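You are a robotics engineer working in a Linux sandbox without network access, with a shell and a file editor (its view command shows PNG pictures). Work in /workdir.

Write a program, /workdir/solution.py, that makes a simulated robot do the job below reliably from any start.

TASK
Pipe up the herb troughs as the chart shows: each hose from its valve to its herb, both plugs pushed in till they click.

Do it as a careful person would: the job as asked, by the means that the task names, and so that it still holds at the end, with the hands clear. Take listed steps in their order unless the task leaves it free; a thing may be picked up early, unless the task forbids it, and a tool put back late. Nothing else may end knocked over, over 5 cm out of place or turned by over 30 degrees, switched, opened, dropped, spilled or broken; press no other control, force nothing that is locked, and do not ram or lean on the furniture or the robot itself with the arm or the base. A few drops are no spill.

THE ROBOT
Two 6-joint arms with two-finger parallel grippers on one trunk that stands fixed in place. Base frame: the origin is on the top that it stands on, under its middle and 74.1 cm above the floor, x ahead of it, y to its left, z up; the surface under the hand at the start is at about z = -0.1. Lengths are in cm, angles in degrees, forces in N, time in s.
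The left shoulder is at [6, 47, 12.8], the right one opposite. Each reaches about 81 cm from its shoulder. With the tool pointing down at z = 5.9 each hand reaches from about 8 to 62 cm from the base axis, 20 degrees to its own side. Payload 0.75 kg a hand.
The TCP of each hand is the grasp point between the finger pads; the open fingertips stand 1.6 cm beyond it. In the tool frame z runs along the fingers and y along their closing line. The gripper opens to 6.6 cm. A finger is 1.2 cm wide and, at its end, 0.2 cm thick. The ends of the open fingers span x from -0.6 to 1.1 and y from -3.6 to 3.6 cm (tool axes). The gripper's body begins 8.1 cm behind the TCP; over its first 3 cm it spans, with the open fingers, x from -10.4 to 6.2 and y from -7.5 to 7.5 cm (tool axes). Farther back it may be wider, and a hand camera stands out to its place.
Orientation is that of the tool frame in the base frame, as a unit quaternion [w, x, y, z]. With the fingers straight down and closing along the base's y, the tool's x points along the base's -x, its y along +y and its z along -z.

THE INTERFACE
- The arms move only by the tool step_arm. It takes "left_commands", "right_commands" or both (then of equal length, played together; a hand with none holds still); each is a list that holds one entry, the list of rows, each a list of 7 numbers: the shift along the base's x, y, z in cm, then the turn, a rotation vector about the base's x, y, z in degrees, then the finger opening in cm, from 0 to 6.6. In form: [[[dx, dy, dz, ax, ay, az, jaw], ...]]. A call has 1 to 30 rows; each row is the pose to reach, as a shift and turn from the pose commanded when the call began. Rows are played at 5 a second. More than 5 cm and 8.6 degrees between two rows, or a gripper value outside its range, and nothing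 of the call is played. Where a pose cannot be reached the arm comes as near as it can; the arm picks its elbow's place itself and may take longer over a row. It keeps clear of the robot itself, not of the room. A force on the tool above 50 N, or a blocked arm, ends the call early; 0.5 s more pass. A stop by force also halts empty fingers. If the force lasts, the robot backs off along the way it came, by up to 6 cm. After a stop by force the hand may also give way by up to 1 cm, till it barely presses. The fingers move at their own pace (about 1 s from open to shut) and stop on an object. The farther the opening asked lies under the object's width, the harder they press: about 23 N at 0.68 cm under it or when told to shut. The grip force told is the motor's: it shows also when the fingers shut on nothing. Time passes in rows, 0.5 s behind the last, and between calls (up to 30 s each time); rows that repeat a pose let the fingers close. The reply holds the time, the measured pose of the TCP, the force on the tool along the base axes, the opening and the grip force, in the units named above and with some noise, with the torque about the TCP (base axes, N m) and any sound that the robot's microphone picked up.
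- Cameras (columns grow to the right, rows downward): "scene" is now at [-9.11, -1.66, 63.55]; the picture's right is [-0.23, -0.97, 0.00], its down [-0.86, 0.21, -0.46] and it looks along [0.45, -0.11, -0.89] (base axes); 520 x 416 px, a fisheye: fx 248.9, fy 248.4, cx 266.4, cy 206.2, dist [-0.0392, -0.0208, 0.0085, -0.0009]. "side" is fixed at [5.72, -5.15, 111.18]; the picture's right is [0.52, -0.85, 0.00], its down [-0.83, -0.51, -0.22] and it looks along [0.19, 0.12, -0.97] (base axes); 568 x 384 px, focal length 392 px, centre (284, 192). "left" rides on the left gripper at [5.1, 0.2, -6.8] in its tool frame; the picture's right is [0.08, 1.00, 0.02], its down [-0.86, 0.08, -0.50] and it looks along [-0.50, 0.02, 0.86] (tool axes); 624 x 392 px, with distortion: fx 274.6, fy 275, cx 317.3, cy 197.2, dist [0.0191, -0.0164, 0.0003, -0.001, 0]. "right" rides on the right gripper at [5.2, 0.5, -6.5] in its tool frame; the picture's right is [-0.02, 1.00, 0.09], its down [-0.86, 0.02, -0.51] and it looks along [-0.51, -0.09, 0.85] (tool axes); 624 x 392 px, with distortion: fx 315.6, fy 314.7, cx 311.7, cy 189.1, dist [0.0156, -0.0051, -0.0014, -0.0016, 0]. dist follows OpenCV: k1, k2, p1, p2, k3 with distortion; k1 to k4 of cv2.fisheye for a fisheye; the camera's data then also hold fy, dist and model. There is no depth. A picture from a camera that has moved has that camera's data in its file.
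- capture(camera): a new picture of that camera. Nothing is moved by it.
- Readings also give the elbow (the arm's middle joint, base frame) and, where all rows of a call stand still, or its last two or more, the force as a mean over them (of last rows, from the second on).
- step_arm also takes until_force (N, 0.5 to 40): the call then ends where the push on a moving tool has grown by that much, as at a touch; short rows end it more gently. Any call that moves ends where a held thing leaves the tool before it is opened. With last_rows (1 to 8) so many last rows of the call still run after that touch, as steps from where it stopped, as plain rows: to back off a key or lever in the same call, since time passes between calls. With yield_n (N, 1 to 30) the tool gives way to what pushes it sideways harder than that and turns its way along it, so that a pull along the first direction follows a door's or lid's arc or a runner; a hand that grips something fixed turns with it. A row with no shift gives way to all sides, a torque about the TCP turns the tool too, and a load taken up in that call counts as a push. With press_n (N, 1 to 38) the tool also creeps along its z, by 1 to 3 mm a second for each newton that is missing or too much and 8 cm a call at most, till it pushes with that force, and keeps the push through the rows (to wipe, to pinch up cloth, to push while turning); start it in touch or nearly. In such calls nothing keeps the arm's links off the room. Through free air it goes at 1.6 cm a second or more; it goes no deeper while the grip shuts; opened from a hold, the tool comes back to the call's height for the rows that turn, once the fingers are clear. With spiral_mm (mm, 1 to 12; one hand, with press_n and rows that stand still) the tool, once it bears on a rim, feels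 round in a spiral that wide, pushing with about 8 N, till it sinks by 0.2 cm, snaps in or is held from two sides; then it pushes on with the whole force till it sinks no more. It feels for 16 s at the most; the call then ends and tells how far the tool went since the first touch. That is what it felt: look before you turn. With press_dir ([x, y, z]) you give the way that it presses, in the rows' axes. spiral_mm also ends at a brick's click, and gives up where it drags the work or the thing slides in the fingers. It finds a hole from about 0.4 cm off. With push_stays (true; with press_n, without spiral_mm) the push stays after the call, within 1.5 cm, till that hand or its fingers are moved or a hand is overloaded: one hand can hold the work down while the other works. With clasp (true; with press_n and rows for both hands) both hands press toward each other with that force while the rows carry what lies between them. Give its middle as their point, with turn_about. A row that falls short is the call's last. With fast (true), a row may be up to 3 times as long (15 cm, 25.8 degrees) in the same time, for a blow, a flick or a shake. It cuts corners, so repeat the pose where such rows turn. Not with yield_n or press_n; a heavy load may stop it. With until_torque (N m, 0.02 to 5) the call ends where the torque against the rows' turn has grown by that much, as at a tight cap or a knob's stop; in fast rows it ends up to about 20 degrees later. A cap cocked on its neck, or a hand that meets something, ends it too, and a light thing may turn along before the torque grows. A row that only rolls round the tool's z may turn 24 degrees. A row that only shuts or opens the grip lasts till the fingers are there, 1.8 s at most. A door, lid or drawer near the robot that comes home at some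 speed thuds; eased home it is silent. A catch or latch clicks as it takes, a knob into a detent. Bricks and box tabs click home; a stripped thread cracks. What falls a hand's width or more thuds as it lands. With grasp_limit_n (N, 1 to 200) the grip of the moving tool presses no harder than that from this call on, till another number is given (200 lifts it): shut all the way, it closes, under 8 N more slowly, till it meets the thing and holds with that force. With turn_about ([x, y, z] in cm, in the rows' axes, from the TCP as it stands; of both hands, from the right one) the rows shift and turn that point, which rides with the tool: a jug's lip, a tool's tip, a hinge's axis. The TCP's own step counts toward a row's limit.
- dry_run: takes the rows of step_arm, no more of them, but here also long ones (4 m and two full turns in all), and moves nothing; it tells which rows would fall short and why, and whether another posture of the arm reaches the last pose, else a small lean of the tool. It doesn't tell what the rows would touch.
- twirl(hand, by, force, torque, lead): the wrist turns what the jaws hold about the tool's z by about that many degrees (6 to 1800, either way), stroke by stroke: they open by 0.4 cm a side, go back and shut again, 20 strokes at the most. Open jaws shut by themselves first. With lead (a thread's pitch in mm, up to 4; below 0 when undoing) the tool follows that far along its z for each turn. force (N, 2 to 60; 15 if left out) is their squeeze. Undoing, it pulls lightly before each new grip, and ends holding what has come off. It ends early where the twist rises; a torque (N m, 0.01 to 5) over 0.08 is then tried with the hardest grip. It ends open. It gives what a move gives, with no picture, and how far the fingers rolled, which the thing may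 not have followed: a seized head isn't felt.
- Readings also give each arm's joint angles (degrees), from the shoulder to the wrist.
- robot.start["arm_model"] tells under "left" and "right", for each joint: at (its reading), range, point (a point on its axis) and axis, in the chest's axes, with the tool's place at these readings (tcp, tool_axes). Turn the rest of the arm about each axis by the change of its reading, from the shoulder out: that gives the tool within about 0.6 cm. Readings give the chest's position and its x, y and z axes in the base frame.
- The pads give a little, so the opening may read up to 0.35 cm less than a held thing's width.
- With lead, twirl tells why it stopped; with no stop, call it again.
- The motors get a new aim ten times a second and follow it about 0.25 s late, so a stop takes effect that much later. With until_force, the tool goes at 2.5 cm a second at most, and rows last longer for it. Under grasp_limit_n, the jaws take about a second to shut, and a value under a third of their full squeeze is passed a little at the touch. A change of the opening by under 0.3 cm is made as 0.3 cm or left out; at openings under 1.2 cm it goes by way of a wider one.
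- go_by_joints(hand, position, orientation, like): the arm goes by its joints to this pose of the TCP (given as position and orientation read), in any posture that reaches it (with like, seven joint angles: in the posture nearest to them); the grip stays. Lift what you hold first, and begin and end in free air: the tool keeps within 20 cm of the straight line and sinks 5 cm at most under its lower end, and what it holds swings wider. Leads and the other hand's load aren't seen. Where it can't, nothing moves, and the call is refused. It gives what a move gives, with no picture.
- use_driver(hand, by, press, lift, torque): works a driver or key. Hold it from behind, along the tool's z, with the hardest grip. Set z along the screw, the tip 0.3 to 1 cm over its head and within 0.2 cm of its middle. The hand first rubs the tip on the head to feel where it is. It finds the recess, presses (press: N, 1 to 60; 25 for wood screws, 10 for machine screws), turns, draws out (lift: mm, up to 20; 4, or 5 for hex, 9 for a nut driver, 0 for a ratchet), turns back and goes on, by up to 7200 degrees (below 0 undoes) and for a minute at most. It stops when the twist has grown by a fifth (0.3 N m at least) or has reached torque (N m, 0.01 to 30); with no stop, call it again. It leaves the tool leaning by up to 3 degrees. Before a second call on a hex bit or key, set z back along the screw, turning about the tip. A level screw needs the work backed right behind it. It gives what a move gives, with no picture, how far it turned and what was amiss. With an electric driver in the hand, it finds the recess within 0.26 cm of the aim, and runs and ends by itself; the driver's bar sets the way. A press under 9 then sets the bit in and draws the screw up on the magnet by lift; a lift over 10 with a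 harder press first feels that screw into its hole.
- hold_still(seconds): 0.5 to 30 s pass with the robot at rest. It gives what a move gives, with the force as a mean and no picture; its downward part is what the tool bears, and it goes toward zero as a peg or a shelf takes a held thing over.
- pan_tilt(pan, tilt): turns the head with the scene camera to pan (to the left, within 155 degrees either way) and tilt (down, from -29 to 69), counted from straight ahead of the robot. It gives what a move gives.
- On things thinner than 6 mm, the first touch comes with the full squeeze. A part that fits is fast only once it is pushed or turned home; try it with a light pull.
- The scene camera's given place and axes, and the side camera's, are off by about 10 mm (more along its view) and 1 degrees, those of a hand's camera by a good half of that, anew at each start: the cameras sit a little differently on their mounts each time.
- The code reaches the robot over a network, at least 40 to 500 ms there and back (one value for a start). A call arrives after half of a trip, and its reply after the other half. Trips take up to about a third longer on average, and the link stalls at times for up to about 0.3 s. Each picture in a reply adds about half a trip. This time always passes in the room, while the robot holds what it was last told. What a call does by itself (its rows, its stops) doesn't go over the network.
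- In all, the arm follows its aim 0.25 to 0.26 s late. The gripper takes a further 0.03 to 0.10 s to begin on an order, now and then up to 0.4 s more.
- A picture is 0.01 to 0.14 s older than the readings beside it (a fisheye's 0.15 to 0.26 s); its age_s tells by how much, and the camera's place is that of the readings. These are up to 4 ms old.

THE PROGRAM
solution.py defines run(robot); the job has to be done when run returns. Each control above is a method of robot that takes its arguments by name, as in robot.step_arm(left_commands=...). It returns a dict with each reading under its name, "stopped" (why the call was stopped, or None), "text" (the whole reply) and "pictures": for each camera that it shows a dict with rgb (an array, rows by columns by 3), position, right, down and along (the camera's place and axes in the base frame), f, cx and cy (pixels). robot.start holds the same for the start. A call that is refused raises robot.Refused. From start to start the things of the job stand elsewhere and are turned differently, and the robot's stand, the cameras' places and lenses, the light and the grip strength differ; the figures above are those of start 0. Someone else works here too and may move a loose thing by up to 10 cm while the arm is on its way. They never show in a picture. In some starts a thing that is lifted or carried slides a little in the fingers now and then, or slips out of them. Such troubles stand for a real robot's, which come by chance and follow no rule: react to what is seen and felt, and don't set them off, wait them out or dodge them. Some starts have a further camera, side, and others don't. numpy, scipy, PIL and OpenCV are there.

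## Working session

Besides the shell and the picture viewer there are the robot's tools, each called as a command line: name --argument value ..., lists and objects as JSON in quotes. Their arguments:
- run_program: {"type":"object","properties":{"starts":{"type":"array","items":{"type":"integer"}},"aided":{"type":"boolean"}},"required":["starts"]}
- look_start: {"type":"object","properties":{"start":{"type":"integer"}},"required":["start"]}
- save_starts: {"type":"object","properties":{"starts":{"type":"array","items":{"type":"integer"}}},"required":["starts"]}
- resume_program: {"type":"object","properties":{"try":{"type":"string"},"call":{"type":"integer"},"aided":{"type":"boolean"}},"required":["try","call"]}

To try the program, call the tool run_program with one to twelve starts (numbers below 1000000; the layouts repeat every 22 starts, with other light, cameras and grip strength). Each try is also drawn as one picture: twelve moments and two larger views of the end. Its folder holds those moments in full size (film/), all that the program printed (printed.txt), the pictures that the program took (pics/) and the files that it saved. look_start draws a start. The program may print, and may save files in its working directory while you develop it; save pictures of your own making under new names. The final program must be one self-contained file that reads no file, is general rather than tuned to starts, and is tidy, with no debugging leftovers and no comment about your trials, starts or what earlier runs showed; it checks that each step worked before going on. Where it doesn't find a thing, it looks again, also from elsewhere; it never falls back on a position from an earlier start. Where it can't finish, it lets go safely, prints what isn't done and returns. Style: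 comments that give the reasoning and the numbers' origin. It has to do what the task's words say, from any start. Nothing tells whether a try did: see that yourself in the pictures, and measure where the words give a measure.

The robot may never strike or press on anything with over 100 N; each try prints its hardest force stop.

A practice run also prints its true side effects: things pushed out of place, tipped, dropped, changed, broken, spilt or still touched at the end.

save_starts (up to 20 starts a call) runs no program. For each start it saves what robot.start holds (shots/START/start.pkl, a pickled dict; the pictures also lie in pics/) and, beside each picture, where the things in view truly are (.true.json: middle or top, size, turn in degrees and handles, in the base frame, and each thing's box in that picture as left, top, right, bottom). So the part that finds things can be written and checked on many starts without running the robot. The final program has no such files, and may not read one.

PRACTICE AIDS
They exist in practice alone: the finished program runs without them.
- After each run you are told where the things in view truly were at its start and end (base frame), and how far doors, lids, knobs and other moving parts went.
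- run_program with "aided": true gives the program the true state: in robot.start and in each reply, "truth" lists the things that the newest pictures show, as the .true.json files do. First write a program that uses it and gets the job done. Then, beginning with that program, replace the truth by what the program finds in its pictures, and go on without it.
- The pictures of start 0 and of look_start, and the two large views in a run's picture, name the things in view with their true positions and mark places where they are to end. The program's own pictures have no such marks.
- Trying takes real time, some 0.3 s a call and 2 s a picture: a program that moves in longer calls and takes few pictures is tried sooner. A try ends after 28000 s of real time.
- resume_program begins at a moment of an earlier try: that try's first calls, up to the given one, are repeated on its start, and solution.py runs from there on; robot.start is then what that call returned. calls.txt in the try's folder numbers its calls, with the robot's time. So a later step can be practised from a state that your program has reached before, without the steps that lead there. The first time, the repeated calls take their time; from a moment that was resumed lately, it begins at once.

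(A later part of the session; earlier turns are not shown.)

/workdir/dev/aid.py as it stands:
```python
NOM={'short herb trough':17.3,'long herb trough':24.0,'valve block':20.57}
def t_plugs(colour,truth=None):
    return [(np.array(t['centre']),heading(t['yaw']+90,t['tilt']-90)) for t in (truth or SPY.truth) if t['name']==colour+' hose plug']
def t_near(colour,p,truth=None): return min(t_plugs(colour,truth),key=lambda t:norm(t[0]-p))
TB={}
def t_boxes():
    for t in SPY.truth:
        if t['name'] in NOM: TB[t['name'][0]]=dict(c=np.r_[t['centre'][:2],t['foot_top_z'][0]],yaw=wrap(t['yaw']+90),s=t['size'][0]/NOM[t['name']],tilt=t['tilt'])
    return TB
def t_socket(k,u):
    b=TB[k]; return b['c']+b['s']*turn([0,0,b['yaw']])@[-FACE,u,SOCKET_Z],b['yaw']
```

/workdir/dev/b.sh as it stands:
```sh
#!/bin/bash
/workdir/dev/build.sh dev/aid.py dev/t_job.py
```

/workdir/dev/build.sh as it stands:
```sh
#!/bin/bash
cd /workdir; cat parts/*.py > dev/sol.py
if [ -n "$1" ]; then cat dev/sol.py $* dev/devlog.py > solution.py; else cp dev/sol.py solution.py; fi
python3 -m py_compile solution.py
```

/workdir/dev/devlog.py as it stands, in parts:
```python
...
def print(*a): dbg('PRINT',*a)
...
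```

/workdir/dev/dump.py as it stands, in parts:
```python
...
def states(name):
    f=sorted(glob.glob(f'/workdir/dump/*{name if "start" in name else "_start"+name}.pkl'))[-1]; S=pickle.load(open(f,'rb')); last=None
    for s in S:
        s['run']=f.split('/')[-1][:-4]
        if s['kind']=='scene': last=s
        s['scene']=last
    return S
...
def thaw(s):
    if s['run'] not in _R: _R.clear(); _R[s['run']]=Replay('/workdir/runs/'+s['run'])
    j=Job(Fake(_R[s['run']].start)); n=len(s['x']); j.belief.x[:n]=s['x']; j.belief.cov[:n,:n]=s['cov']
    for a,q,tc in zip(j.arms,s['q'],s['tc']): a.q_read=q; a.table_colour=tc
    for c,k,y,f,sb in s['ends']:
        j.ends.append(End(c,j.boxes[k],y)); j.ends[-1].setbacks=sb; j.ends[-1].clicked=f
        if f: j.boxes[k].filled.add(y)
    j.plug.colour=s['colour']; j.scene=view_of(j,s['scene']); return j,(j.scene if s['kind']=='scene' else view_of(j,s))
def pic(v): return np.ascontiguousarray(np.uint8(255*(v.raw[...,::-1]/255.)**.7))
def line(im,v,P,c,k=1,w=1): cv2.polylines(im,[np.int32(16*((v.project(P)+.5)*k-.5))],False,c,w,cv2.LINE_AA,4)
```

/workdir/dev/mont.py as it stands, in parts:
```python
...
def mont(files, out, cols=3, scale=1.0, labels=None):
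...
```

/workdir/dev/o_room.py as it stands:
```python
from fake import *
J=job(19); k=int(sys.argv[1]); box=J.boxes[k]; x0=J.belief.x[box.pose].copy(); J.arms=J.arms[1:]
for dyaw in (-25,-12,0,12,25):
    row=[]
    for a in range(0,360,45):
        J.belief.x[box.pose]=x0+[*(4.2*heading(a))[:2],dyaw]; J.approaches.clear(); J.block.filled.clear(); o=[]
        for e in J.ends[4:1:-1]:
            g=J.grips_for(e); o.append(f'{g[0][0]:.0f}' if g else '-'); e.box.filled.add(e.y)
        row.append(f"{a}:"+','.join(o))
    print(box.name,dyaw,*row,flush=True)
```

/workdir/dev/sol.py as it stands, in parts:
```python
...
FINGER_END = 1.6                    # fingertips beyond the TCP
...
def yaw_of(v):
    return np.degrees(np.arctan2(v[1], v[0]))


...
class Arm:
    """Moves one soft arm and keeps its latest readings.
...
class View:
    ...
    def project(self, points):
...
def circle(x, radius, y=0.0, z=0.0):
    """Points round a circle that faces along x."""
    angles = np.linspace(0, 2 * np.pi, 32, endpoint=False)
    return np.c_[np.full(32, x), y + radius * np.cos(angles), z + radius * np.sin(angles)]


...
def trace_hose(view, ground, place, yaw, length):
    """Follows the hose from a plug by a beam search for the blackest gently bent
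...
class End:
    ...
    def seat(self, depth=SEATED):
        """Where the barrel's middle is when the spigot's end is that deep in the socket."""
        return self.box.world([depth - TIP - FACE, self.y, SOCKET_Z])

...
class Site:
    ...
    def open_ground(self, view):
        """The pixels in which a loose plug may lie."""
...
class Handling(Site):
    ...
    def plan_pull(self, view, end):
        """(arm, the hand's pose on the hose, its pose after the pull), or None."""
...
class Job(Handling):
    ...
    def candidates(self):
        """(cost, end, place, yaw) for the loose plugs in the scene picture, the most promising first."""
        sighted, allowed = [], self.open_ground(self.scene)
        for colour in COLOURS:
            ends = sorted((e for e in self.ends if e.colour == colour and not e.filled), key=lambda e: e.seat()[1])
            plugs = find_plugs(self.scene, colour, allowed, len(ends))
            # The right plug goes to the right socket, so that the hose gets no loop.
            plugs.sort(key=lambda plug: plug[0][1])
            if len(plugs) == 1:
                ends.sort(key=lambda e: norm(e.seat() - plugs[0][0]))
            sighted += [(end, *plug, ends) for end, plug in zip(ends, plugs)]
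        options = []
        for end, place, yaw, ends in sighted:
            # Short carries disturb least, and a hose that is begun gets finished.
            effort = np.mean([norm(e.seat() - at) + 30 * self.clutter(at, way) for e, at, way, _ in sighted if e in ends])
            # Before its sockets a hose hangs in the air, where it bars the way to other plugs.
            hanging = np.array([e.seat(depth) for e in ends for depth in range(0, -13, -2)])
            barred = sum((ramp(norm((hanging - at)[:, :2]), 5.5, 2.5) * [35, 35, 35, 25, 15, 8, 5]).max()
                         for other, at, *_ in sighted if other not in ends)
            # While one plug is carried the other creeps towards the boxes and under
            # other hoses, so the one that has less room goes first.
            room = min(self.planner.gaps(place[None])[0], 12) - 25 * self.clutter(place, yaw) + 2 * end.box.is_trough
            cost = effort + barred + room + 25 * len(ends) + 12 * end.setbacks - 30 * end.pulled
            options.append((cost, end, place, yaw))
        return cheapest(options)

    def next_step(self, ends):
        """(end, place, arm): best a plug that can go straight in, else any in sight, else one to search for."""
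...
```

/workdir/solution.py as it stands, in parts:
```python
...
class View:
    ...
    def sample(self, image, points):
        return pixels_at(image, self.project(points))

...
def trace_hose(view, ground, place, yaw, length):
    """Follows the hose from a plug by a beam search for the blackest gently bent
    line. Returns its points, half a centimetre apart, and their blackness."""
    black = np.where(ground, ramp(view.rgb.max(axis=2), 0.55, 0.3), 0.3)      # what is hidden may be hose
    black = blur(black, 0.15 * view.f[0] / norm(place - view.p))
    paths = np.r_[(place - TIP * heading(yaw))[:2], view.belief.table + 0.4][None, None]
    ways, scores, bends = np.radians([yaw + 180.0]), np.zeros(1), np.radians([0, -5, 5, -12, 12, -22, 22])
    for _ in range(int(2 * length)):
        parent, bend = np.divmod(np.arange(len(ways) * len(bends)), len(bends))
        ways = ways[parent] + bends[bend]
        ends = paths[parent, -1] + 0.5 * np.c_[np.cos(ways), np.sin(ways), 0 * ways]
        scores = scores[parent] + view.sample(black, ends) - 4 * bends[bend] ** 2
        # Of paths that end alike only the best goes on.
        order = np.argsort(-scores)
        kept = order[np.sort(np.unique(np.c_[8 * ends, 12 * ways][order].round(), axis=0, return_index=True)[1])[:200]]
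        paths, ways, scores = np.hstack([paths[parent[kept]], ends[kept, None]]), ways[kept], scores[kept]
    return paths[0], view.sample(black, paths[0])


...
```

run_program --starts '[37,36,38,42,23,39,62,44,50,55,48,112]' --aided true

```text
start 37: the program ran to its end; ended at 77 s after 50 calls; force stops 0; side effects: none; picture: runs/035_start37/film.png
truly, at the start (base frame, cm): drip hose with red plugs middle [12.7, 23.4, 0.3]; red hose plug middle [20.6, 34.5, 0.5], turned -56.0 degrees; red hose plug middle [25.2, 23.5, 0.6], turned -63.0 degrees; drip hose with blue plugs middle [23.2, 23.7, 0.2]; blue hose plug middle [34.3, 30.1, 0.5], turned -84.0 degrees; blue hose plug middle [35.4, 19.8, 0.5], turned -84.0 degrees; drip hose with yellow plugs middle [23.8, 11.6, 0.2]; yellow hose plug middle [36.7, 12.1, 0.5], turned -113.0 degrees; yellow hose plug middle [33.4, 4.7, 0.5], turned -97.0 degrees; drip hose with white plugs middle [21.5, -14.2, 0.2]; white hose plug middle [31.0, -5.2, 0.5], turned -69.0 degrees; white hose plug middle [33.6, -14.2, 0.5], turned -64.0 degrees; drip hose with orange plugs middle [26.8, -36.7, 0.2]; orange hose plug middle [33.7, -29.1, 0.5], turned -68.0 degrees; orange hose plug middle [37.4, -29.6, 0.5], turned -39.0 degrees; long herb trough middle [47.8, -20.2, 6.2], turned -59.0 degrees
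truly, at the end (base frame, cm): drip hose with red plugs middle [12.7, 23.4, 0.3]; red hose plug middle [20.6, 34.5, 0.5], turned -56.0 degrees; red hose plug middle [25.2, 23.5, 0.6], turned -63.0 degrees; drip hose with blue plugs middle [23.2, 23.7, 0.2]; blue hose plug middle [34.3, 30.1, 0.5], turned -84.0 degrees; blue hose plug middle [35.4, 19.8, 0.5], turned -84.0 degrees; drip hose with yellow plugs middle [23.8, 11.6, 0.2]; yellow hose plug middle [36.7, 12.1, 0.5], turned -113.0 degrees; yellow hose plug middle [33.4, 4.7, 0.5], turned -97.0 degrees; drip hose with white plugs middle [21.5, -14.2, 0.2]; white hose plug middle [31.0, -5.2, 0.5], turned -69.0 degrees; white hose plug middle [33.6, -14.2, 0.5], turned -64.0 degrees; drip hose with orange plugs middle [26.8, -36.7, 0.2]; orange hose plug middle [33.7, -29.1, 0.5], turned -68.0 degrees; orange hose plug middle [37.4, -29.6, 0.5], turned -39.0 degrees; short herb trough middle [48.3, 29.3, 6.0], turned -41.0 degrees

start 36: the program ran to its end; ended at 84 s after 50 calls; force stops 0; side effects: none; picture: runs/035_start36/film.png
truly, at the start (base frame, cm): drip hose with red plugs middle [18.5, 21.7, 0.2]; red hose plug middle [29.6, 26.9, 0.6], turned -91.0 degrees; red hose plug middle [30.8, 15.8, 0.6], turned -95.0 degrees; drip hose with blue plugs middle [19.2, 4.7, 0.3]; blue hose plug middle [29.4, 11.9, 0.6], turned -77.0 degrees; blue hose plug middle [31.6, 4.1, 0.6], turned -69.0 degrees; drip hose with yellow plugs middle [23.2, -0.3, 0.2]; yellow hose plug middle [34.4, 5.9, 0.6], turned -85.0 degrees; yellow hose plug middle [35.3, -4.5, 0.6], turned -85.0 degrees; drip hose with white plugs middle [24.8, -19.5, 0.2]; white hose plug middle [35.8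, -11.5, 0.6], turned -73.0 degrees; white hose plug middle [36.1, -20.4, 0.6], turned -65.0 degrees; drip hose with orange plugs middle [18.6, -24.8, 0.3]; orange hose plug middle [26.3, -15.1, 0.6], turned -70.0 degrees; orange hose plug middle [32.4, -25.1, 0.6], turned -70.0 degrees; valve block middle [48.5, -2.1, 4.5], turned -102.0 degrees
truly, at the end (base frame, cm): drip hose with red plugs middle [18.5, 21.7, 0.2]; red hose plug middle [29.6, 26.9, 0.6], turned -91.0 degrees; red hose plug middle [30.8, 15.8, 0.6], turned -95.0 degrees; drip hose with blue plugs middle [19.2, 4.7, 0.3]; blue hose plug middle [29.4, 11.9, 0.6], turned -77.0 degrees; blue hose plug middle [31.6, 4.1, 0.6], turned -69.0 degrees; drip hose with yellow plugs middle [23.2, -0.3, 0.2]; yellow hose plug middle [34.4, 5.9, 0.6], turned -85.0 degrees; yellow hose plug middle [35.3, -4.5, 0.6], turned -85.0 degrees; drip hose with white plugs middle [24.8, -19.5, 0.2]; white hose plug middle [35.8, -11.5, 0.6], turned -73.0 degrees; white hose plug middle [36.1, -20.4, 0.6], turned -65.0 degrees; drip hose with orange plugs middle [18.6, -24.8, 0.3]; orange hose plug middle [26.3, -15.1, 0.6], turned -70.0 degrees; orange hose plug middle [32.4, -25.1, 0.6], turned -70.0 degrees; long herb trough middle [50.3, -29.8, 6.4], turned -80.0 degrees

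start 38: the program ran to its end; ended at 77 s after 50 calls; force stops 0; side effects: none; picture: runs/035_start38/film.png
truly, at the start (base frame, cm): drip hose with red plugs middle [13.6, 22.2, 0.0]; red hose plug middle [23.6, 31.0, 0.3], turned -85.0 degrees; red hose plug middle [26.3, 16.2, 0.4], turned -76.0 degrees; drip hose with blue plugs middle [23.5, 20.6, -0.1]; blue hose plug middle [37.9, 22.4, 0.3], turned -104.0 degrees; blue hose plug middle [29.9, 8.8, 0.3], turned -122.0 degrees; drip hose with yellow plugs middle [21.7, -7.1, -0.1]; yellow hose plug middle [34.2, -4.2, 0.3], turned -101.0 degrees; yellow hose plug middle [32.3, -14.4, 0.3], turned -101.0 degrees; drip hose with white plugs middle [22.8, -21.7, 0.5]; white hose plug middle [28.7, -9.0, 0.4], turned -50.0 degrees; white hose plug middle [36.8, -22.8, 0.3], turned -67.0 degrees; drip hose with orange plugs middle [19.3, -27.9, 0.0]; orange hose plug middle [29.8, -29.9, 0.3], turned -116.0 degrees; orange hose plug middle [30.7, -31.9, 0.3], turned -92.0 degrees; valve block middle [47.5, -3.0, 4.3], turned -88.0 degrees
truly, at the end (base frame, cm): drip hose with red plugs middle [13.6, 22.2, 0.0]; red hose plug middle [23.6, 31.0, 0.3], turned -85.0 degrees; red hose plug middle [26.3, 16.2, 0.4], turned -76.0 degrees; drip hose with blue plugs middle [23.5, 20.6, -0.1]; blue hose plug middle [37.9, 22.4, 0.3], turned -104.0 degrees; blue hose plug middle [29.9, 8.8, 0.3], turned -122.0 degrees; drip hose with yellow plugs middle [21.7, -7.1, -0.1]; yellow hose plug middle [34.2, -4.2, 0.3], turned -101.0 degrees; yellow hose plug middle [32.3, -14.4, 0.3], turned -101.0 degrees; drip hose with white plugs middle [22.8, -21.7, 0.5]; white hose plug middle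 [28.7, -9.0, 0.4], turned -50.0 degrees; white hose plug middle [36.8, -22.8, 0.3], turned -67.0 degrees; drip hose with orange plugs middle [19.3, -27.9, 0.0]; orange hose plug middle [29.8, -29.9, 0.3], turned -116.0 degrees; orange hose plug middle [30.7, -31.9, 0.3], turned -92.0 degrees; long herb trough middle [44.8, -29.5, 6.1], turned -89.0 degrees

start 42: the program ran to its end; ended at 70 s after 50 calls; force stops 0; side effects: none; picture: runs/035_start42/film.png
truly, at the start (base frame, cm): drip hose with red plugs middle [20.5, 19.0, -0.4]; red hose plug middle [29.2, 29.4, 0.0], turned -63.0 degrees; red hose plug middle [33.2, 18.9, 0.0], turned -65.0 degrees; drip hose with blue plugs middle [18.1, -4.9, -0.2]; blue hose plug middle [25.4, 5.4, 0.0], turned -64.0 degrees; blue hose plug middle [31.9, -4.8, 0.0], turned -65.0 degrees; drip hose with yellow plugs middle [23.6, -3.8, -0.4]; yellow hose plug middle [37.0, -0.6, 0.0], turned -92.0 degrees; yellow hose plug middle [33.4, -10.1, 0.0], turned -83.0 degrees; drip hose with white plugs middle [21.2, -25.1, -0.4]; white hose plug middle [28.0, -15.7, 0.0], turned -55.0 degrees; white hose plug middle [33.9, -21.4, 0.0], turned -55.0 degrees; drip hose with orange plugs middle [26.9, -36.4, -0.4]; orange hose plug middle [37.6, -35.3, 0.0], turned -112.0 degrees; orange hose plug middle [39.3, -39.5, 0.0], turned -86.0 degrees; valve block middle [47.4, 1.0, 4.2], turned -82.0 degrees
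truly, at the end (base frame, cm): drip hose with red plugs middle [20.5, 19.0, -0.4]; red hose plug middle [29.2, 29.4, 0.0], turned -63.0 degrees; red hose plug middle [33.2, 18.9, 0.0], turned -65.0 degrees; drip hose with blue plugs middle [18.1, -4.9, -0.2]; blue hose plug middle [25.4, 5.4, 0.0], turned -64.0 degrees; blue hose plug middle [31.9, -4.8, 0.0], turned -65.0 degrees; drip hose with yellow plugs middle [23.6, -3.8, -0.4]; yellow hose plug middle [37.0, -0.6, 0.0], turned -92.0 degrees; yellow hose plug middle [33.4, -10.1, 0.0], turned -83.0 degrees; drip hose with white plugs middle [21.2, -25.1, -0.4]; white hose plug middle [28.0, -15.7, 0.0], turned -55.0 degrees; white hose plug middle [33.9, -21.4, 0.0], turned -55.0 degrees; drip hose with orange plugs middle [26.9, -36.4, -0.4]; orange hose plug middle [37.6, -35.3, 0.0], turned -112.0 degrees; orange hose plug middle [39.3, -39.5, 0.0], turned -86.0 degrees; long herb trough middle [48.2, -32.1, 6.1], turned -76.0 degrees

start 23: the program ran to its end; ended at 71 s after 50 calls; force stops 0; side effects: none; picture: runs/035_start23/film.png
truly, at the start (base frame, cm): drip hose with red plugs middle [28.0, 37.4, 0.0]; red hose plug middle [35.2, 47.6, 0.4], turned -60.0 degrees; red hose plug middle [38.7, 41.8, 0.4], turned -35.0 degrees; drip hose with blue plugs middle [17.1, 3.8, 0.2]; blue hose plug middle [21.4, 16.2, 0.4], turned -51.0 degrees; blue hose plug middle [30.7, 3.9, 0.6], turned -86.0 degrees; drip hose with yellow plugs middle [29.7, 3.2, 0.2]; yellow hose plug middle [40.8, 9.7, 0.4], turned -83.0 degrees; yellow hose plug middle [42.0, -0.6, 0.4], turned -84.0 degrees; drip hose with white plugs middle [27.6, 0.0, 0.4]; white hose plug middle [40.1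, 4.8, 0.4], turned -102.0 degrees; white hose plug middle [38.5, -5.5, 0.4], turned -99.0 degrees; drip hose with orange plugs middle [28.1, -32.3, 0.0]; orange hose plug middle [36.5, -20.8, 0.4], turned -66.0 degrees; orange hose plug middle [41.8, -40.2, 0.4], turned -103.0 degrees; short herb trough middle [45.3, 28.5, 5.9], turned -86.0 degrees
truly, at the end (base frame, cm): drip hose with red plugs middle [28.0, 37.4, 0.0]; red hose plug middle [35.2, 47.6, 0.4], turned -60.0 degrees; red hose plug middle [38.7, 41.8, 0.4], turned -35.0 degrees; drip hose with blue plugs middle [17.1, 3.8, 0.2]; blue hose plug middle [21.4, 16.2, 0.4], turned -51.0 degrees; blue hose plug middle [30.7, 3.9, 0.6], turned -86.0 degrees; drip hose with yellow plugs middle [29.7, 3.2, 0.2]; yellow hose plug middle [40.8, 9.7, 0.4], turned -83.0 degrees; yellow hose plug middle [42.0, -0.6, 0.4], turned -84.0 degrees; drip hose with white plugs middle [27.6, 0.0, 0.4]; white hose plug middle [40.1, 4.8, 0.4], turned -102.0 degrees; white hose plug middle [38.5, -5.5, 0.4], turned -99.0 degrees; drip hose with orange plugs middle [28.1, -32.3, 0.0]; orange hose plug middle [36.5, -20.8, 0.4], turned -66.0 degrees; orange hose plug middle [41.8, -40.2, 0.4], turned -103.0 degrees; short herb trough middle [45.3, 28.5, 5.9], turned -86.0 degrees

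start 39: the program ran to its end; ended at 69 s after 50 calls; force stops 0; side effects: none; picture: runs/035_start39/film.png
truly, at the start (base frame, cm): drip hose with red plugs middle [28.3, 36.8, 0.2]; red hose plug middle [39.4, 34.3, 0.5], turned -131.0 degrees; red hose plug middle [37.7, 28.3, 0.5], turned -112.0 degrees; drip hose with blue plugs middle [30.4, 14.7, 0.2]; blue hose plug middle [37.2, 26.1, 0.5], turned -58.0 degrees; blue hose plug middle [44.6, 12.9, 0.5], turned -77.0 degrees; drip hose with yellow plugs middle [26.6, -2.3, 0.2]; yellow hose plug middle [34.9, 7.6, 0.5], turned -64.0 degrees; yellow hose plug middle [39.4, -1.8, 0.5], turned -64.0 degrees; drip hose with white plugs middle [20.5, -4.3, 0.3]; white hose plug middle [32.9, -1.2, 0.6], turned -98.0 degrees; white hose plug middle [30.9, -12.6, 0.5], turned -108.0 degrees; drip hose with orange plugs middle [18.2, -15.5, 0.2]; orange hose plug middle [29.6, -15.2, 0.5], turned -119.0 degrees; orange hose plug middle [28.9, -23.4, 0.5], turned -104.0 degrees; long herb trough middle [44.3, -24.7, 6.3], turned -88.0 degrees
truly, at the end (base frame, cm): drip hose with red plugs middle [28.3, 36.8, 0.2]; red hose plug middle [39.4, 34.3, 0.5], turned -131.0 degrees; red hose plug middle [37.7, 28.3, 0.5], turned -112.0 degrees; drip hose with blue plugs middle [30.4, 14.7, 0.2]; blue hose plug middle [37.2, 26.1, 0.5], turned -58.0 degrees; blue hose plug middle [44.6, 12.9, 0.5], turned -77.0 degrees; drip hose with yellow plugs middle [26.6, -2.3, 0.2]; yellow hose plug middle [34.9, 7.6, 0.5], turned -64.0 degrees; yellow hose plug middle [39.4, -1.8, 0.5], turned -64.0 degrees; drip hose with white plugs middle [20.5, -4.3, 0.3]; white hose plug middle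 [30.9, -12.6, 0.5], turned -108.0 degrees; drip hose with orange plugs middle [18.2, -15.5, 0.2]; orange hose plug middle [29.6, -15.2, 0.5], turned -119.0 degrees; orange hose plug middle [28.9, -23.4, 0.5], turned -104.0 degrees; long herb trough middle [44.3, -24.7, 6.3], turned -88.0 degrees; short herb trough middle [52.4, 24.2, 6.1], turned -110.0 degrees

start 62: the program ran to its end; ended at 86 s after 50 calls; force stops 0; side effects: none; picture: runs/035_start62/film.png
truly, at the start (base frame, cm): drip hose with red plugs middle [26.1, 20.9, 0.2]; red hose plug middle [34.4, 32.1, 0.4], turned -61.0 degrees; red hose plug middle [39.7, 16.3, 0.4], turned -92.0 degrees; drip hose with blue plugs middle [18.6, 13.3, 0.0]; blue hose plug middle [28.1, 22.3, 0.4], turned -72.0 degrees; blue hose plug middle [30.1, 14.0, 0.4], turned -46.0 degrees; drip hose with yellow plugs middle [24.1, -6.4, 0.0]; yellow hose plug middle [31.1, 4.7, 0.4], turned -60.0 degrees; yellow hose plug middle [38.6, -8.8, 0.4], turned -81.0 degrees; drip hose with white plugs middle [21.8, -19.0, 0.0]; white hose plug middle [31.2, -11.1, 0.4], turned -76.0 degrees; white hose plug middle [34.3, -18.5, 0.4], turned -64.0 degrees; drip hose with orange plugs middle [29.0, -28.4, 0.2]; orange hose plug middle [40.7, -24.1, 0.4], turned -98.0 degrees; orange hose plug middle [40.5, -36.2, 0.4], turned -105.0 degrees; valve block middle [48.8, 2.7, 4.4], turned -86.0 degrees
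truly, at the end (base frame, cm): drip hose with red plugs middle [26.1, 20.9, 0.2]; red hose plug middle [34.4, 32.1, 0.4], turned -61.0 degrees; red hose plug middle [39.7, 16.3, 0.4], turned -92.0 degrees; drip hose with blue plugs middle [18.6, 13.3, 0.0]; blue hose plug middle [28.1, 22.3, 0.4], turned -72.0 degrees; blue hose plug middle [30.1, 14.0, 0.4], turned -46.0 degrees; drip hose with yellow plugs middle [24.1, -6.4, 0.0]; yellow hose plug middle [31.1, 4.7, 0.4], turned -60.0 degrees; yellow hose plug middle [38.6, -8.8, 0.4], turned -81.0 degrees; drip hose with white plugs middle [21.8, -19.0, 0.0]; white hose plug middle [31.2, -11.1, 0.4], turned -76.0 degrees; white hose plug middle [34.3, -18.5, 0.4], turned -64.0 degrees; drip hose with orange plugs middle [29.0, -28.4, 0.2]; orange hose plug middle [40.7, -24.1, 0.4], turned -98.0 degrees; orange hose plug middle [40.5, -36.2, 0.4], turned -105.0 degrees; short herb trough middle [46.2, 30.5, 6.1], turned -69.0 degrees

start 44: the program ran to its end; ended at 73 s after 50 calls; force stops 0; side effects: none; picture: runs/035_start44/film.png
truly, at the start (base frame, cm): drip hose with red plugs middle [32.1, 39.9, 0.2]; red hose plug middle [41.0, 48.3, 0.6], turned -72.0 degrees; red hose plug middle [44.2, 41.6, 0.6], turned -50.0 degrees; drip hose with blue plugs middle [13.0, 17.9, 0.2]; blue hose plug middle [25.2, 15.7, 0.6], turned -122.0 degrees; blue hose plug middle [19.6, 6.4, 0.6], turned -144.0 degrees; drip hose with yellow plugs middle [24.1, -12.9, 0.2]; yellow hose plug middle [34.0, -5.9, 0.6], turned -75.0 degrees; yellow hose plug middle [36.7, -13.3, 0.6], turned -77.0 degrees; drip hose with white plugs middle [18.4, -4.1, 0.2]; white hose plug middle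 [31.1, -4.0, 0.7], turned -101.0 degrees; white hose plug middle [28.4, -6.4, 0.6], turned -75.0 degrees; drip hose with orange plugs middle [18.1, -26.6, 0.2]; orange hose plug middle [32.4, -25.2, 0.6], turned -123.0 degrees; orange hose plug middle [23.3, -39.8, 0.6], turned -120.0 degrees; short herb trough middle [42.9, 21.0, 6.1], turned -151.0 degrees
truly, at the end (base frame, cm): drip hose with red plugs middle [32.1, 39.9, 0.2]; red hose plug middle [41.0, 48.3, 0.6], turned -72.0 degrees; drip hose with blue plugs middle [13.0, 17.9, 0.2]; blue hose plug middle [25.2, 15.7, 0.6], turned -122.0 degrees; blue hose plug middle [19.6, 6.4, 0.6], turned -144.0 degrees; drip hose with yellow plugs middle [24.1, -12.9, 0.2]; yellow hose plug middle [34.0, -5.9, 0.6], turned -75.0 degrees; yellow hose plug middle [36.7, -13.3, 0.6], turned -77.0 degrees; drip hose with white plugs middle [18.4, -4.1, 0.2]; white hose plug middle [31.1, -4.0, 0.7], turned -101.0 degrees; white hose plug middle [28.4, -6.4, 0.6], turned -75.0 degrees; drip hose with orange plugs middle [18.1, -26.6, 0.2]; orange hose plug middle [32.4, -25.2, 0.6], turned -123.0 degrees; orange hose plug middle [23.3, -39.8, 0.6], turned -120.0 degrees; long herb trough middle [47.0, -28.3, 6.4], turned -61.0 degrees; short herb trough middle [42.9, 21.0, 6.1], turned -151.0 degrees

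start 50: the program ran to its end; ended at 87 s after 50 calls; force stops 0; side effects: none; picture: runs/035_start50/film.png
truly, at the start (base frame, cm): drip hose with red plugs middle [31.6, 31.1, -0.4]; red hose plug middle [44.1, 38.8, 0.0], turned -78.0 degrees; red hose plug middle [42.1, 23.8, 0.0], turned -81.0 degrees; drip hose with blue plugs middle [22.1, 9.9, -0.2]; blue hose plug middle [33.7, 16.1, 0.0], turned -74.0 degrees; blue hose plug middle [32.2, 5.9, 0.2], turned -106.0 degrees; drip hose with yellow plugs middle [31.4, 4.9, -0.3]; yellow hose plug middle [44.1, 6.9, 0.0], turned -105.0 degrees; yellow hose plug middle [41.5, -3.1, 0.0], turned -105.0 degrees; drip hose with white plugs middle [27.1, -20.1, -0.4]; white hose plug middle [31.9, -7.8, 0.0], turned -33.0 degrees; white hose plug middle [40.0, -17.3, 0.0], turned -65.0 degrees; drip hose with orange plugs middle [24.7, -41.1, -0.4]; orange hose plug middle [23.5, -29.4, 0.0], turned -3.0 degrees; orange hose plug middle [30.8, -29.9, 0.0], turned -3.0 degrees; short herb trough middle [55.4, 23.8, 5.7], turned -115.0 degrees
truly, at the end (base frame, cm): drip hose with red plugs middle [31.6, 31.1, -0.4]; red hose plug middle [42.1, 23.8, 0.0], turned -81.0 degrees; drip hose with blue plugs middle [22.1, 9.9, -0.2]; blue hose plug middle [33.7, 16.1, 0.0], turned -74.0 degrees; blue hose plug middle [32.2, 5.9, 0.2], turned -106.0 degrees; drip hose with yellow plugs middle [31.4, 4.9, -0.3]; yellow hose plug middle [44.1, 6.9, 0.0], turned -105.0 degrees; yellow hose plug middle [41.5, -3.1, 0.0], turned -105.0 degrees; drip hose with white plugs middle [27.1, -20.1, -0.4]; white hose plug middle [31.9, -7.8, 0.0], turned -33.0 degrees; white hose plug middle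 [40.0, -17.3, 0.0], turned -65.0 degrees; drip hose with orange plugs middle [24.7, -41.1, -0.4]; orange hose plug middle [23.5, -29.4, 0.0], turned -3.0 degrees; orange hose plug middle [30.8, -29.9, 0.0], turned -3.0 degrees; long herb trough middle [54.8, -29.9, 6.0], turned -151.0 degrees; short herb trough middle [55.4, 23.8, 5.7], turned -115.0 degrees

start 55: the program ran to its end; ended at 79 s after 50 calls; force stops 0; side effects: none; picture: runs/035_start55/film.png
truly, at the start (base frame, cm): drip hose with red plugs middle [26.6, 37.6, -0.3]; red hose plug middle [40.4, 40.7, -0.1], turned -96.0 degrees; red hose plug middle [35.4, 32.1, 0.0], turned -90.0 degrees; drip hose with blue plugs middle [27.9, 25.9, -0.3]; blue hose plug middle [40.2, 23.5, -0.1], turned -127.0 degrees; blue hose plug middle [34.9, 14.5, -0.1], turned -126.0 degrees; drip hose with yellow plugs middle [25.3, -6.2, -0.5]; yellow hose plug middle [37.2, -1.2, -0.1], turned -91.0 degrees; yellow hose plug middle [37.0, -11.6, -0.1], turned -91.0 degrees; drip hose with white plugs middle [21.4, -2.9, -0.3]; white hose plug middle [33.6, 2.7, -0.1], turned -89.0 degrees; white hose plug middle [32.8, -8.1, -0.1], turned -86.0 degrees; drip hose with orange plugs middle [18.1, -22.8, -0.5]; orange hose plug middle [32.2, -19.8, -0.1], turned -96.0 degrees; orange hose plug middle [26.9, -31.3, -0.1], turned -104.0 degrees; valve block middle [49.7, 2.1, 4.0], turned -114.0 degrees
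truly, at the end (base frame, cm): drip hose with red plugs middle [26.6, 37.6, -0.3]; red hose plug middle [40.4, 40.7, -0.1], turned -96.0 degrees; red hose plug middle [35.4, 32.1, 0.0], turned -90.0 degrees; drip hose with blue plugs middle [27.9, 25.9, -0.3]; blue hose plug middle [40.2, 23.5, -0.1], turned -127.0 degrees; blue hose plug middle [34.9, 14.5, -0.1], turned -126.0 degrees; drip hose with yellow plugs middle [25.3, -6.2, -0.5]; yellow hose plug middle [37.2, -1.2, -0.1], turned -91.0 degrees; yellow hose plug middle [37.0, -11.6, -0.1], turned -91.0 degrees; drip hose with white plugs middle [21.4, -2.9, -0.3]; white hose plug middle [33.6, 2.7, -0.1], turned -89.0 degrees; white hose plug middle [32.8, -8.1, -0.1], turned -86.0 degrees; drip hose with orange plugs middle [18.1, -22.8, -0.5]; orange hose plug middle [32.2, -19.8, -0.1], turned -96.0 degrees; orange hose plug middle [26.9, -31.3, -0.1], turned -104.0 degrees; short herb trough middle [50.5, 27.2, 5.7], turned -89.0 degrees

start 48: the program ran to its end; ended at 76 s after 50 calls; force stops 0; side effects: none; picture: runs/035_start48/film.png
truly, at the start (base frame, cm): drip hose with red plugs middle [19.2, 29.5, -0.3]; red hose plug middle [27.4, 41.2, 0.1], turned -63.0 degrees; red hose plug middle [32.6, 25.9, 0.1], turned -71.0 degrees; drip hose with blue plugs middle [20.5, 10.1, -0.1]; blue hose plug middle [32.6, 10.5, 0.1], turned -115.0 degrees; blue hose plug middle [31.0, 3.5, 0.1], turned -96.0 degrees; drip hose with yellow plugs middle [24.9, 0.8, -0.3]; yellow hose plug middle [36.5, 6.4, 0.1], turned -88.0 degrees; yellow hose plug middle [36.9, -4.0, 0.1], turned -88.0 degrees; drip hose with white plugs middle [23.6, -23.1, -0.3]; white hose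 plug middle [26.8, -11.1, 0.1], turned -50.0 degrees; white hose plug middle [38.0, -20.1, 0.1], turned -60.0 degrees; drip hose with orange plugs middle [27.8, -35.1, -0.3]; orange hose plug middle [40.2, -30.2, 0.1], turned -95.0 degrees; orange hose plug middle [38.9, -38.7, 0.1], turned -78.0 degrees; short herb trough middle [48.3, 25.0, 5.7], turned -63.0 degrees
truly, at the end (base frame, cm): drip hose with red plugs middle [19.2, 29.5, -0.3]; red hose plug middle [27.4, 41.2, 0.1], turned -63.0 degrees; red hose plug middle [32.6, 25.9, 0.1], turned -71.0 degrees; drip hose with blue plugs middle [20.5, 10.1, -0.1]; blue hose plug middle [32.6, 10.5, 0.1], turned -115.0 degrees; blue hose plug middle [31.0, 3.5, 0.1], turned -96.0 degrees; drip hose with yellow plugs middle [24.9, 0.8, -0.3]; yellow hose plug middle [36.5, 6.4, 0.1], turned -88.0 degrees; yellow hose plug middle [36.9, -4.0, 0.1], turned -88.0 degrees; drip hose with white plugs middle [23.6, -23.1, -0.3]; white hose plug middle [26.8, -11.1, 0.1], turned -50.0 degrees; white hose plug middle [38.0, -20.1, 0.1], turned -60.0 degrees; drip hose with orange plugs middle [27.8, -35.1, -0.3]; orange hose plug middle [40.2, -30.2, 0.1], turned -95.0 degrees; orange hose plug middle [38.9, -38.7, 0.1], turned -78.0 degrees; long herb trough middle [52.1, -29.8, 6.0], turned -105.0 degrees

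start 112: the program ran to its end; ended at 71 s after 50 calls; force stops 0; side effects: none; picture: runs/035_start112/film.png
truly, at the start (base frame, cm): drip hose with red plugs middle [15.0, 21.9, -0.2]; red hose plug middle [26.4, 28.2, 0.0], turned -84.0 degrees; red hose plug middle [27.0, 15.5, 0.1], turned -103.0 degrees; drip hose with blue plugs middle [26.5, 14.4, -0.3]; blue hose plug middle [36.8, 18.5, 0.0], turned -91.0 degrees; blue hose plug middle [39.1, 14.4, 0.0], turned -69.0 degrees; drip hose with yellow plugs middle [23.2, 3.3, -0.3]; yellow hose plug middle [35.9, 5.2, 0.0], turned -107.0 degrees; yellow hose plug middle [33.4, -4.7, 0.0], turned -105.0 degrees; drip hose with white plugs middle [27.8, -24.6, -0.2]; white hose plug middle [32.9, -11.9, 0.0], turned -48.0 degrees; white hose plug middle [42.9, -26.9, 0.0], turned -71.0 degrees; drip hose with orange plugs middle [25.5, -38.7, -0.3]; orange hose plug middle [32.2, -25.9, 0.0], turned -54.0 degrees; orange hose plug middle [39.4, -41.0, 0.0], turned -71.0 degrees; valve block middle [53.9, 0.4, 4.1], turned -90.0 degrees
truly, at the end (base frame, cm): drip hose with red plugs middle [15.0, 21.9, -0.2]; red hose plug middle [26.4, 28.2, 0.0], turned -84.0 degrees; red hose plug middle [27.0, 15.5, 0.1], turned -103.0 degrees; drip hose with blue plugs middle [26.5, 14.4, -0.3]; blue hose plug middle [36.8, 18.5, 0.0], turned -91.0 degrees; blue hose plug middle [39.1, 14.4, 0.0], turned -69.0 degrees; drip hose with yellow plugs middle [23.2, 3.3, -0.3]; yellow hose plug middle [35.9, 5.2, 0.0], turned -107.0 degrees; yellow hose plug middle [33.4, -4.7, 0.0], turned -105.0 degrees; drip hose with white plugs middle [27.8, -24.6, -0.2]; white hose plug middle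 [32.9, -11.9, 0.0], turned -48.0 degrees; white hose plug middle [42.9, -26.9, 0.0], turned -71.0 degrees; drip hose with orange plugs middle [25.5, -38.7, -0.3]; orange hose plug middle [32.2, -25.9, 0.0], turned -54.0 degrees; orange hose plug middle [39.4, -41.0, 0.0], turned -71.0 degrees; long herb trough middle [51.7, -29.0, 6.0], turned -101.0 degrees
```

```bash
cd /workdir && tail -12 runs/035_start37/printed.txt | cut -c1-200; tail -3 runs/035_start37/dbg.txt | cut -c1-200; cat /tmp/a.txt /tmp/b.txt
```

```text
EXC
                                                                                                                                                                                                        
ValueError: operands could not be broadcast together with shapes (14,) (7,) 

  50    77 END cpu 20.07 pics 18
long trough -25 0:-,8,4 45:-,11,4 90:-,-,7 135:-,-,11 180:-,-,5 225:-,8,4 270:-,8,4 315:-,8,4
long trough -12 0:-,8,4 45:-,-,5 90:-,-,- 135:-,-,- 180:-,-,7 225:-,9,4 270:-,8,4 315:-,8,4
long trough 0 0:-,-,4 45:-,-,12 90:-,-,- 135:-,-,- 180:-,-,8 225:-,-,5 270:-,8,4 315:-,9,4
long trough 12 0:-,-,6 45:-,-,19 90:-,-,- 135:-,-,- 180:-,-,9 225:-,-,6 270:-,-,4 315:-,8,4
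long trough 25 0:-,-,5 45:-,-,19 90:-,-,- 135:-,-,- 180:-,-,9 225:-,-,5 270:-,10,4 315:-,-,4
valve block -25 0:-,11,5 45:-,6,4 90:6,4,4 135:6,3,3 180:11,3,2 225:-,7,3 270:-,-,5 315:-,-,6
valve block -12 0:-,-,7 45:-,-,5 90:-,5,3 135:10,4,3 180:-,5,3 225:-,-,4 270:-,-,16 315:-,-,11
valve block 0 0:-,-,- 45:-,-,8 90:-,8,5 135:-,6,3 180:-,16,4 225:-,-,12 270:-,-,- 315:-,-,-
valve block 12 0:-,-,- 45:-,-,- 90:-,-,6 135:-,13,4 180:-,-,9 225:-,-,- 270:-,-,- 315:-,-,-
valve block 25 0:-,-,- 45:-,-,- 90:-,-,- 135:-,-,8 180:-,-,15 225:-,-,- 270:-,-,- 315:-,-,-
```

```bash
cd /workdir && python3 - <<'E'
import sys; sys.path.insert(0,'dev'); from ed import *
sub(60,"np.array([e.seat(depth) for e in ends for depth in range(0, -13, -2)])","np.array([[e.seat(depth) for depth in range(0, -13, -2)] for e in ends])")
sub(60,"(hanging - at)[:, :2]","(hanging - at)[..., :2]")
E
dev/build.sh; cat > dev/smoke.py <<'E'
from dump import *
for r in ('36','38'):
    for s in [s for s in states(r) if s['kind']=='scene'][:12:3]:
        j,v=thaw(s); print(r,s['n'],' '.join(f'{o[1].colour[0]}{o[1].box.name[0]}{o[0]:.0f}' for o in j.candidates()))
print(j.next_step([e for e in j.ends if not e.clicked]))
ims=[];A='31@750 40@388 40@714 42@585 38@711 34@581 22@543 36@693 41@651 38@588 41@228 23@695'.split()
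for a in A:
    r,n=a.split('@'); s=[s for s in states(r) if s['kind']=='pull' and s['n']==int(n)][0]; j,v=thaw(s); im=pic(v); e=j.ends[s['end']]
    j.planner.tether=next((t.seat(-5) for t in j.ends if t.colour==e.colour and t.filled),None)
    line(im,v,trace_hose(v,j.open_ground(v),j.plug.place,yaw_of(j.plug.way),14)[0],(0,255,0))
    for R,c in((s['r'],(255,0,0)),(j.plan_pull(v,e),(0,0,255))):
        if R: P=np.array([p+FINGER_END*rot[:,2] for p,rot in R[1:]]); P[:,2]+=.4; line(im,v,P,c); cv2.circle(im,v.project(P[0]).astype(int),7,c,1)
    c=v.project(j.plug.place).astype(int); x0=np.clip(c[0]-160,0,624-320); ims.append(im[:230,x0:x0+320])
mont(ims,'/workdir/view/a.png',4,1.15,A)
E
cd dev && python3 smoke.py
```

```text
36 50 bv86 bs96 rv100 wv102 rs103 wl106 yv116 yl117 ov128 ol133
36 190 bv83 bs95 yl97 rv104 rs107 ol107 yv110 ov118
36 333 yl81 bv86 yv92 bs98 rv98 rs101
36 430 yl60 bv76 bs85 rv90 rs93
38 50 ov99 ol100 yv103 yl105 bs107 bv111 rv119 rs121 wl135 wv144
38 223 bv52 ov85 ol89 rs89 rv90 wl113 wv127
38 339 rs61 ov86 ol88 wl113 wv126
38 507 ov51 wl74
(<sol.End object at 0x7f3ad11a4950>, array([ 31.94, -27.28,   0.36]), <sol.Arm object at 0x7f3ad2ccb110>)
```

View /workdir/view/a.png

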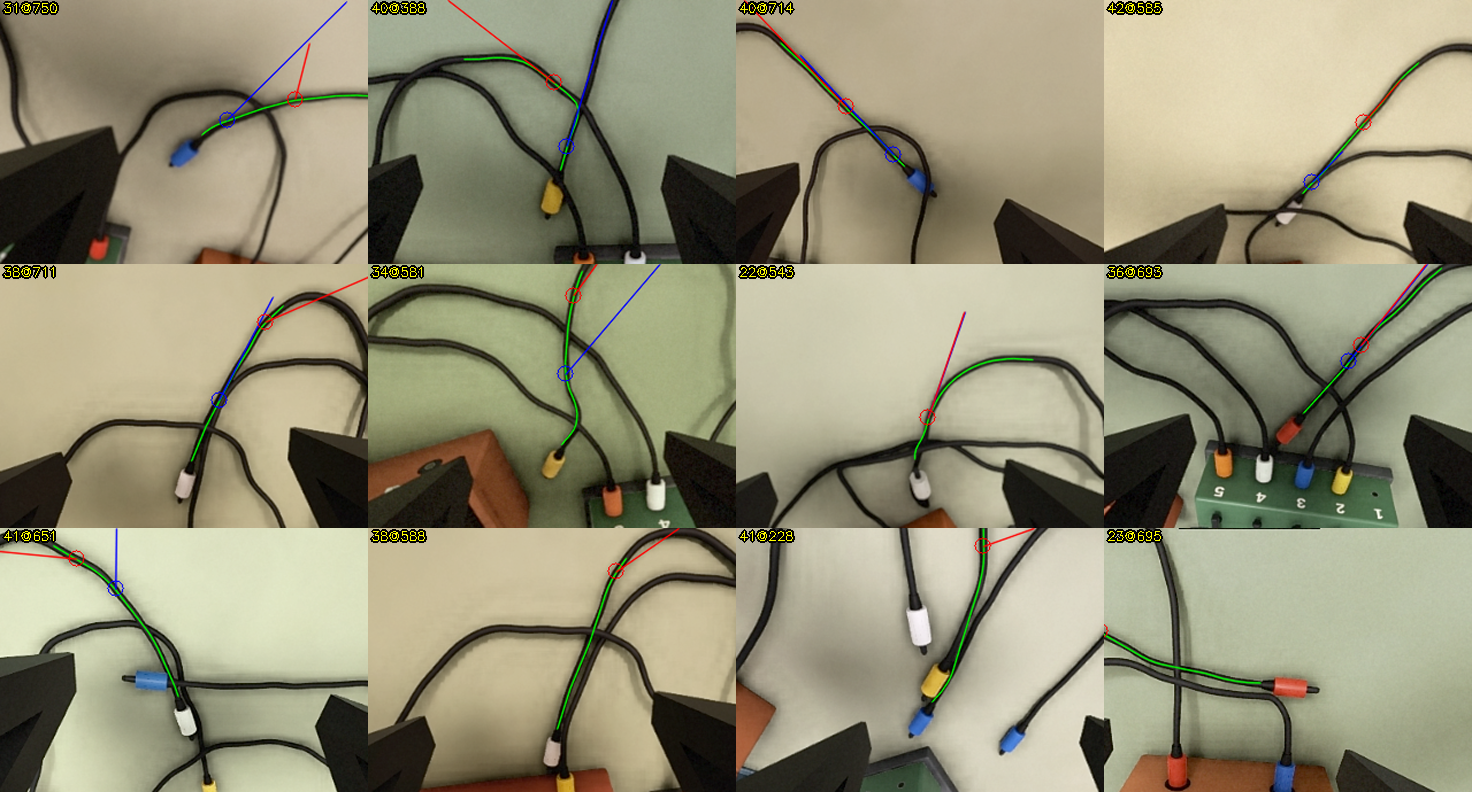

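```bash
cd /workdir && python3 - <<'E'
import sys; sys.path.insert(0,'dev'); from ed import *
sub(40,"        scores = scores[parent] + view.sample(black, ends) - 4 * bends[bend] ** 2\n","        # Leaving the picture scores nearly as a hose does, or the path would turn off into another one.\n        scores = scores[parent] + view.sample(black - 0.85, ends) - 4 * bends[bend] ** 2\n")
E
grep -n 1150 dev/*.py dev/*.sh; dev/b.sh; sed -i 's/1150/125/' solution.py
```

```text
dev/devlog.py:14:            if s.n>1150: raise RuntimeError('call cap')
```

run_program --starts '[36]' --aided true

```text
start 36: the program ran to its end; ended at 253 s after 125 calls; force stops 0; side effects: drip blue hose a is still touched; picture: runs/036_start36/film.png
truly, at the start (base frame, cm): drip hose with red plugs middle [18.5, 21.7, 0.2]; red hose plug middle [29.6, 26.9, 0.6], turned -91.0 degrees; red hose plug middle [30.8, 15.8, 0.6], turned -95.0 degrees; drip hose with blue plugs middle [19.2, 4.7, 0.3]; blue hose plug middle [29.4, 11.9, 0.6], turned -77.0 degrees; blue hose plug middle [31.6, 4.1, 0.6], turned -69.0 degrees; drip hose with yellow plugs middle [23.2, -0.3, 0.2]; yellow hose plug middle [34.4, 5.9, 0.6], turned -85.0 degrees; yellow hose plug middle [35.3, -4.5, 0.6], turned -85.0 degrees; drip hose with white plugs middle [24.8, -19.5, 0.2]; white hose plug middle [35.8, -11.5, 0.6], turned -73.0 degrees; white hose plug middle [36.1, -20.4, 0.6], turned -65.0 degrees; drip hose with orange plugs middle [18.6, -24.8, 0.3]; orange hose plug middle [26.3, -15.1, 0.6], turned -70.0 degrees; orange hose plug middle [32.4, -25.1, 0.6], turned -70.0 degrees; valve block middle [48.5, -2.1, 4.5], turned -102.0 degrees
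truly, at the end (base frame, cm): drip hose with red plugs middle [18.4, 21.6, 0.2]; red hose plug middle [29.6, 26.9, 0.6], turned -91.0 degrees; red hose plug middle [30.6, 15.8, 0.6], turned -95.0 degrees; drip hose with blue plugs middle [28.1, 3.8, 2.0]; blue hose plug middle [34.4, 15.8, 2.9], turned -57.0 degrees; blue hose plug middle [42.7, -1.0, 4.4], turned -101.0 degrees; drip hose with yellow plugs middle [23.2, -0.3, 0.2]; yellow hose plug middle [34.5, 6.0, 0.6], turned -85.0 degrees; yellow hose plug middle [35.3, -4.5, 0.6], turned -85.0 degrees; drip hose with white plugs middle [24.8, -19.5, 0.2]; white hose plug middle [35.8, -11.5, 0.6], turned -73.0 degrees; white hose plug middle [36.1, -20.4, 0.6], turned -65.0 degrees; drip hose with orange plugs middle [18.6, -24.8, 0.3]; orange hose plug middle [26.3, -15.1, 0.6], turned -70.0 degrees; orange hose plug middle [32.4, -25.1, 0.6], turned -70.0 degrees; short herb trough middle [52.0, 25.4, 6.1], turned -73.0 degrees
```

```bash
cd /workdir && python3 dev/ev.py 36 0 200; tail -5 runs/036_start36/printed.txt | cut -c1-200
```

```text
36: 50 bv [32 4 1] Wp19 [.01 1.50 3.50 0] PICK l[31 4 1 20 -0] 2 35 67CON 105True
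111 bs [34 16 1] Wp40 [.01 0 0 1] PICK l[34 15 1 32 -0] 0 35 END cpu 30.2 pics 45
EXC
                                                                                                                                                                                                        
```

```bash
cd /workdir && sed -i 's/1150/1250/' dev/devlog.py; dev/b.sh; rm -rf dev/parts_037; cp -r parts dev/parts_037
```

```text
(no output)
```

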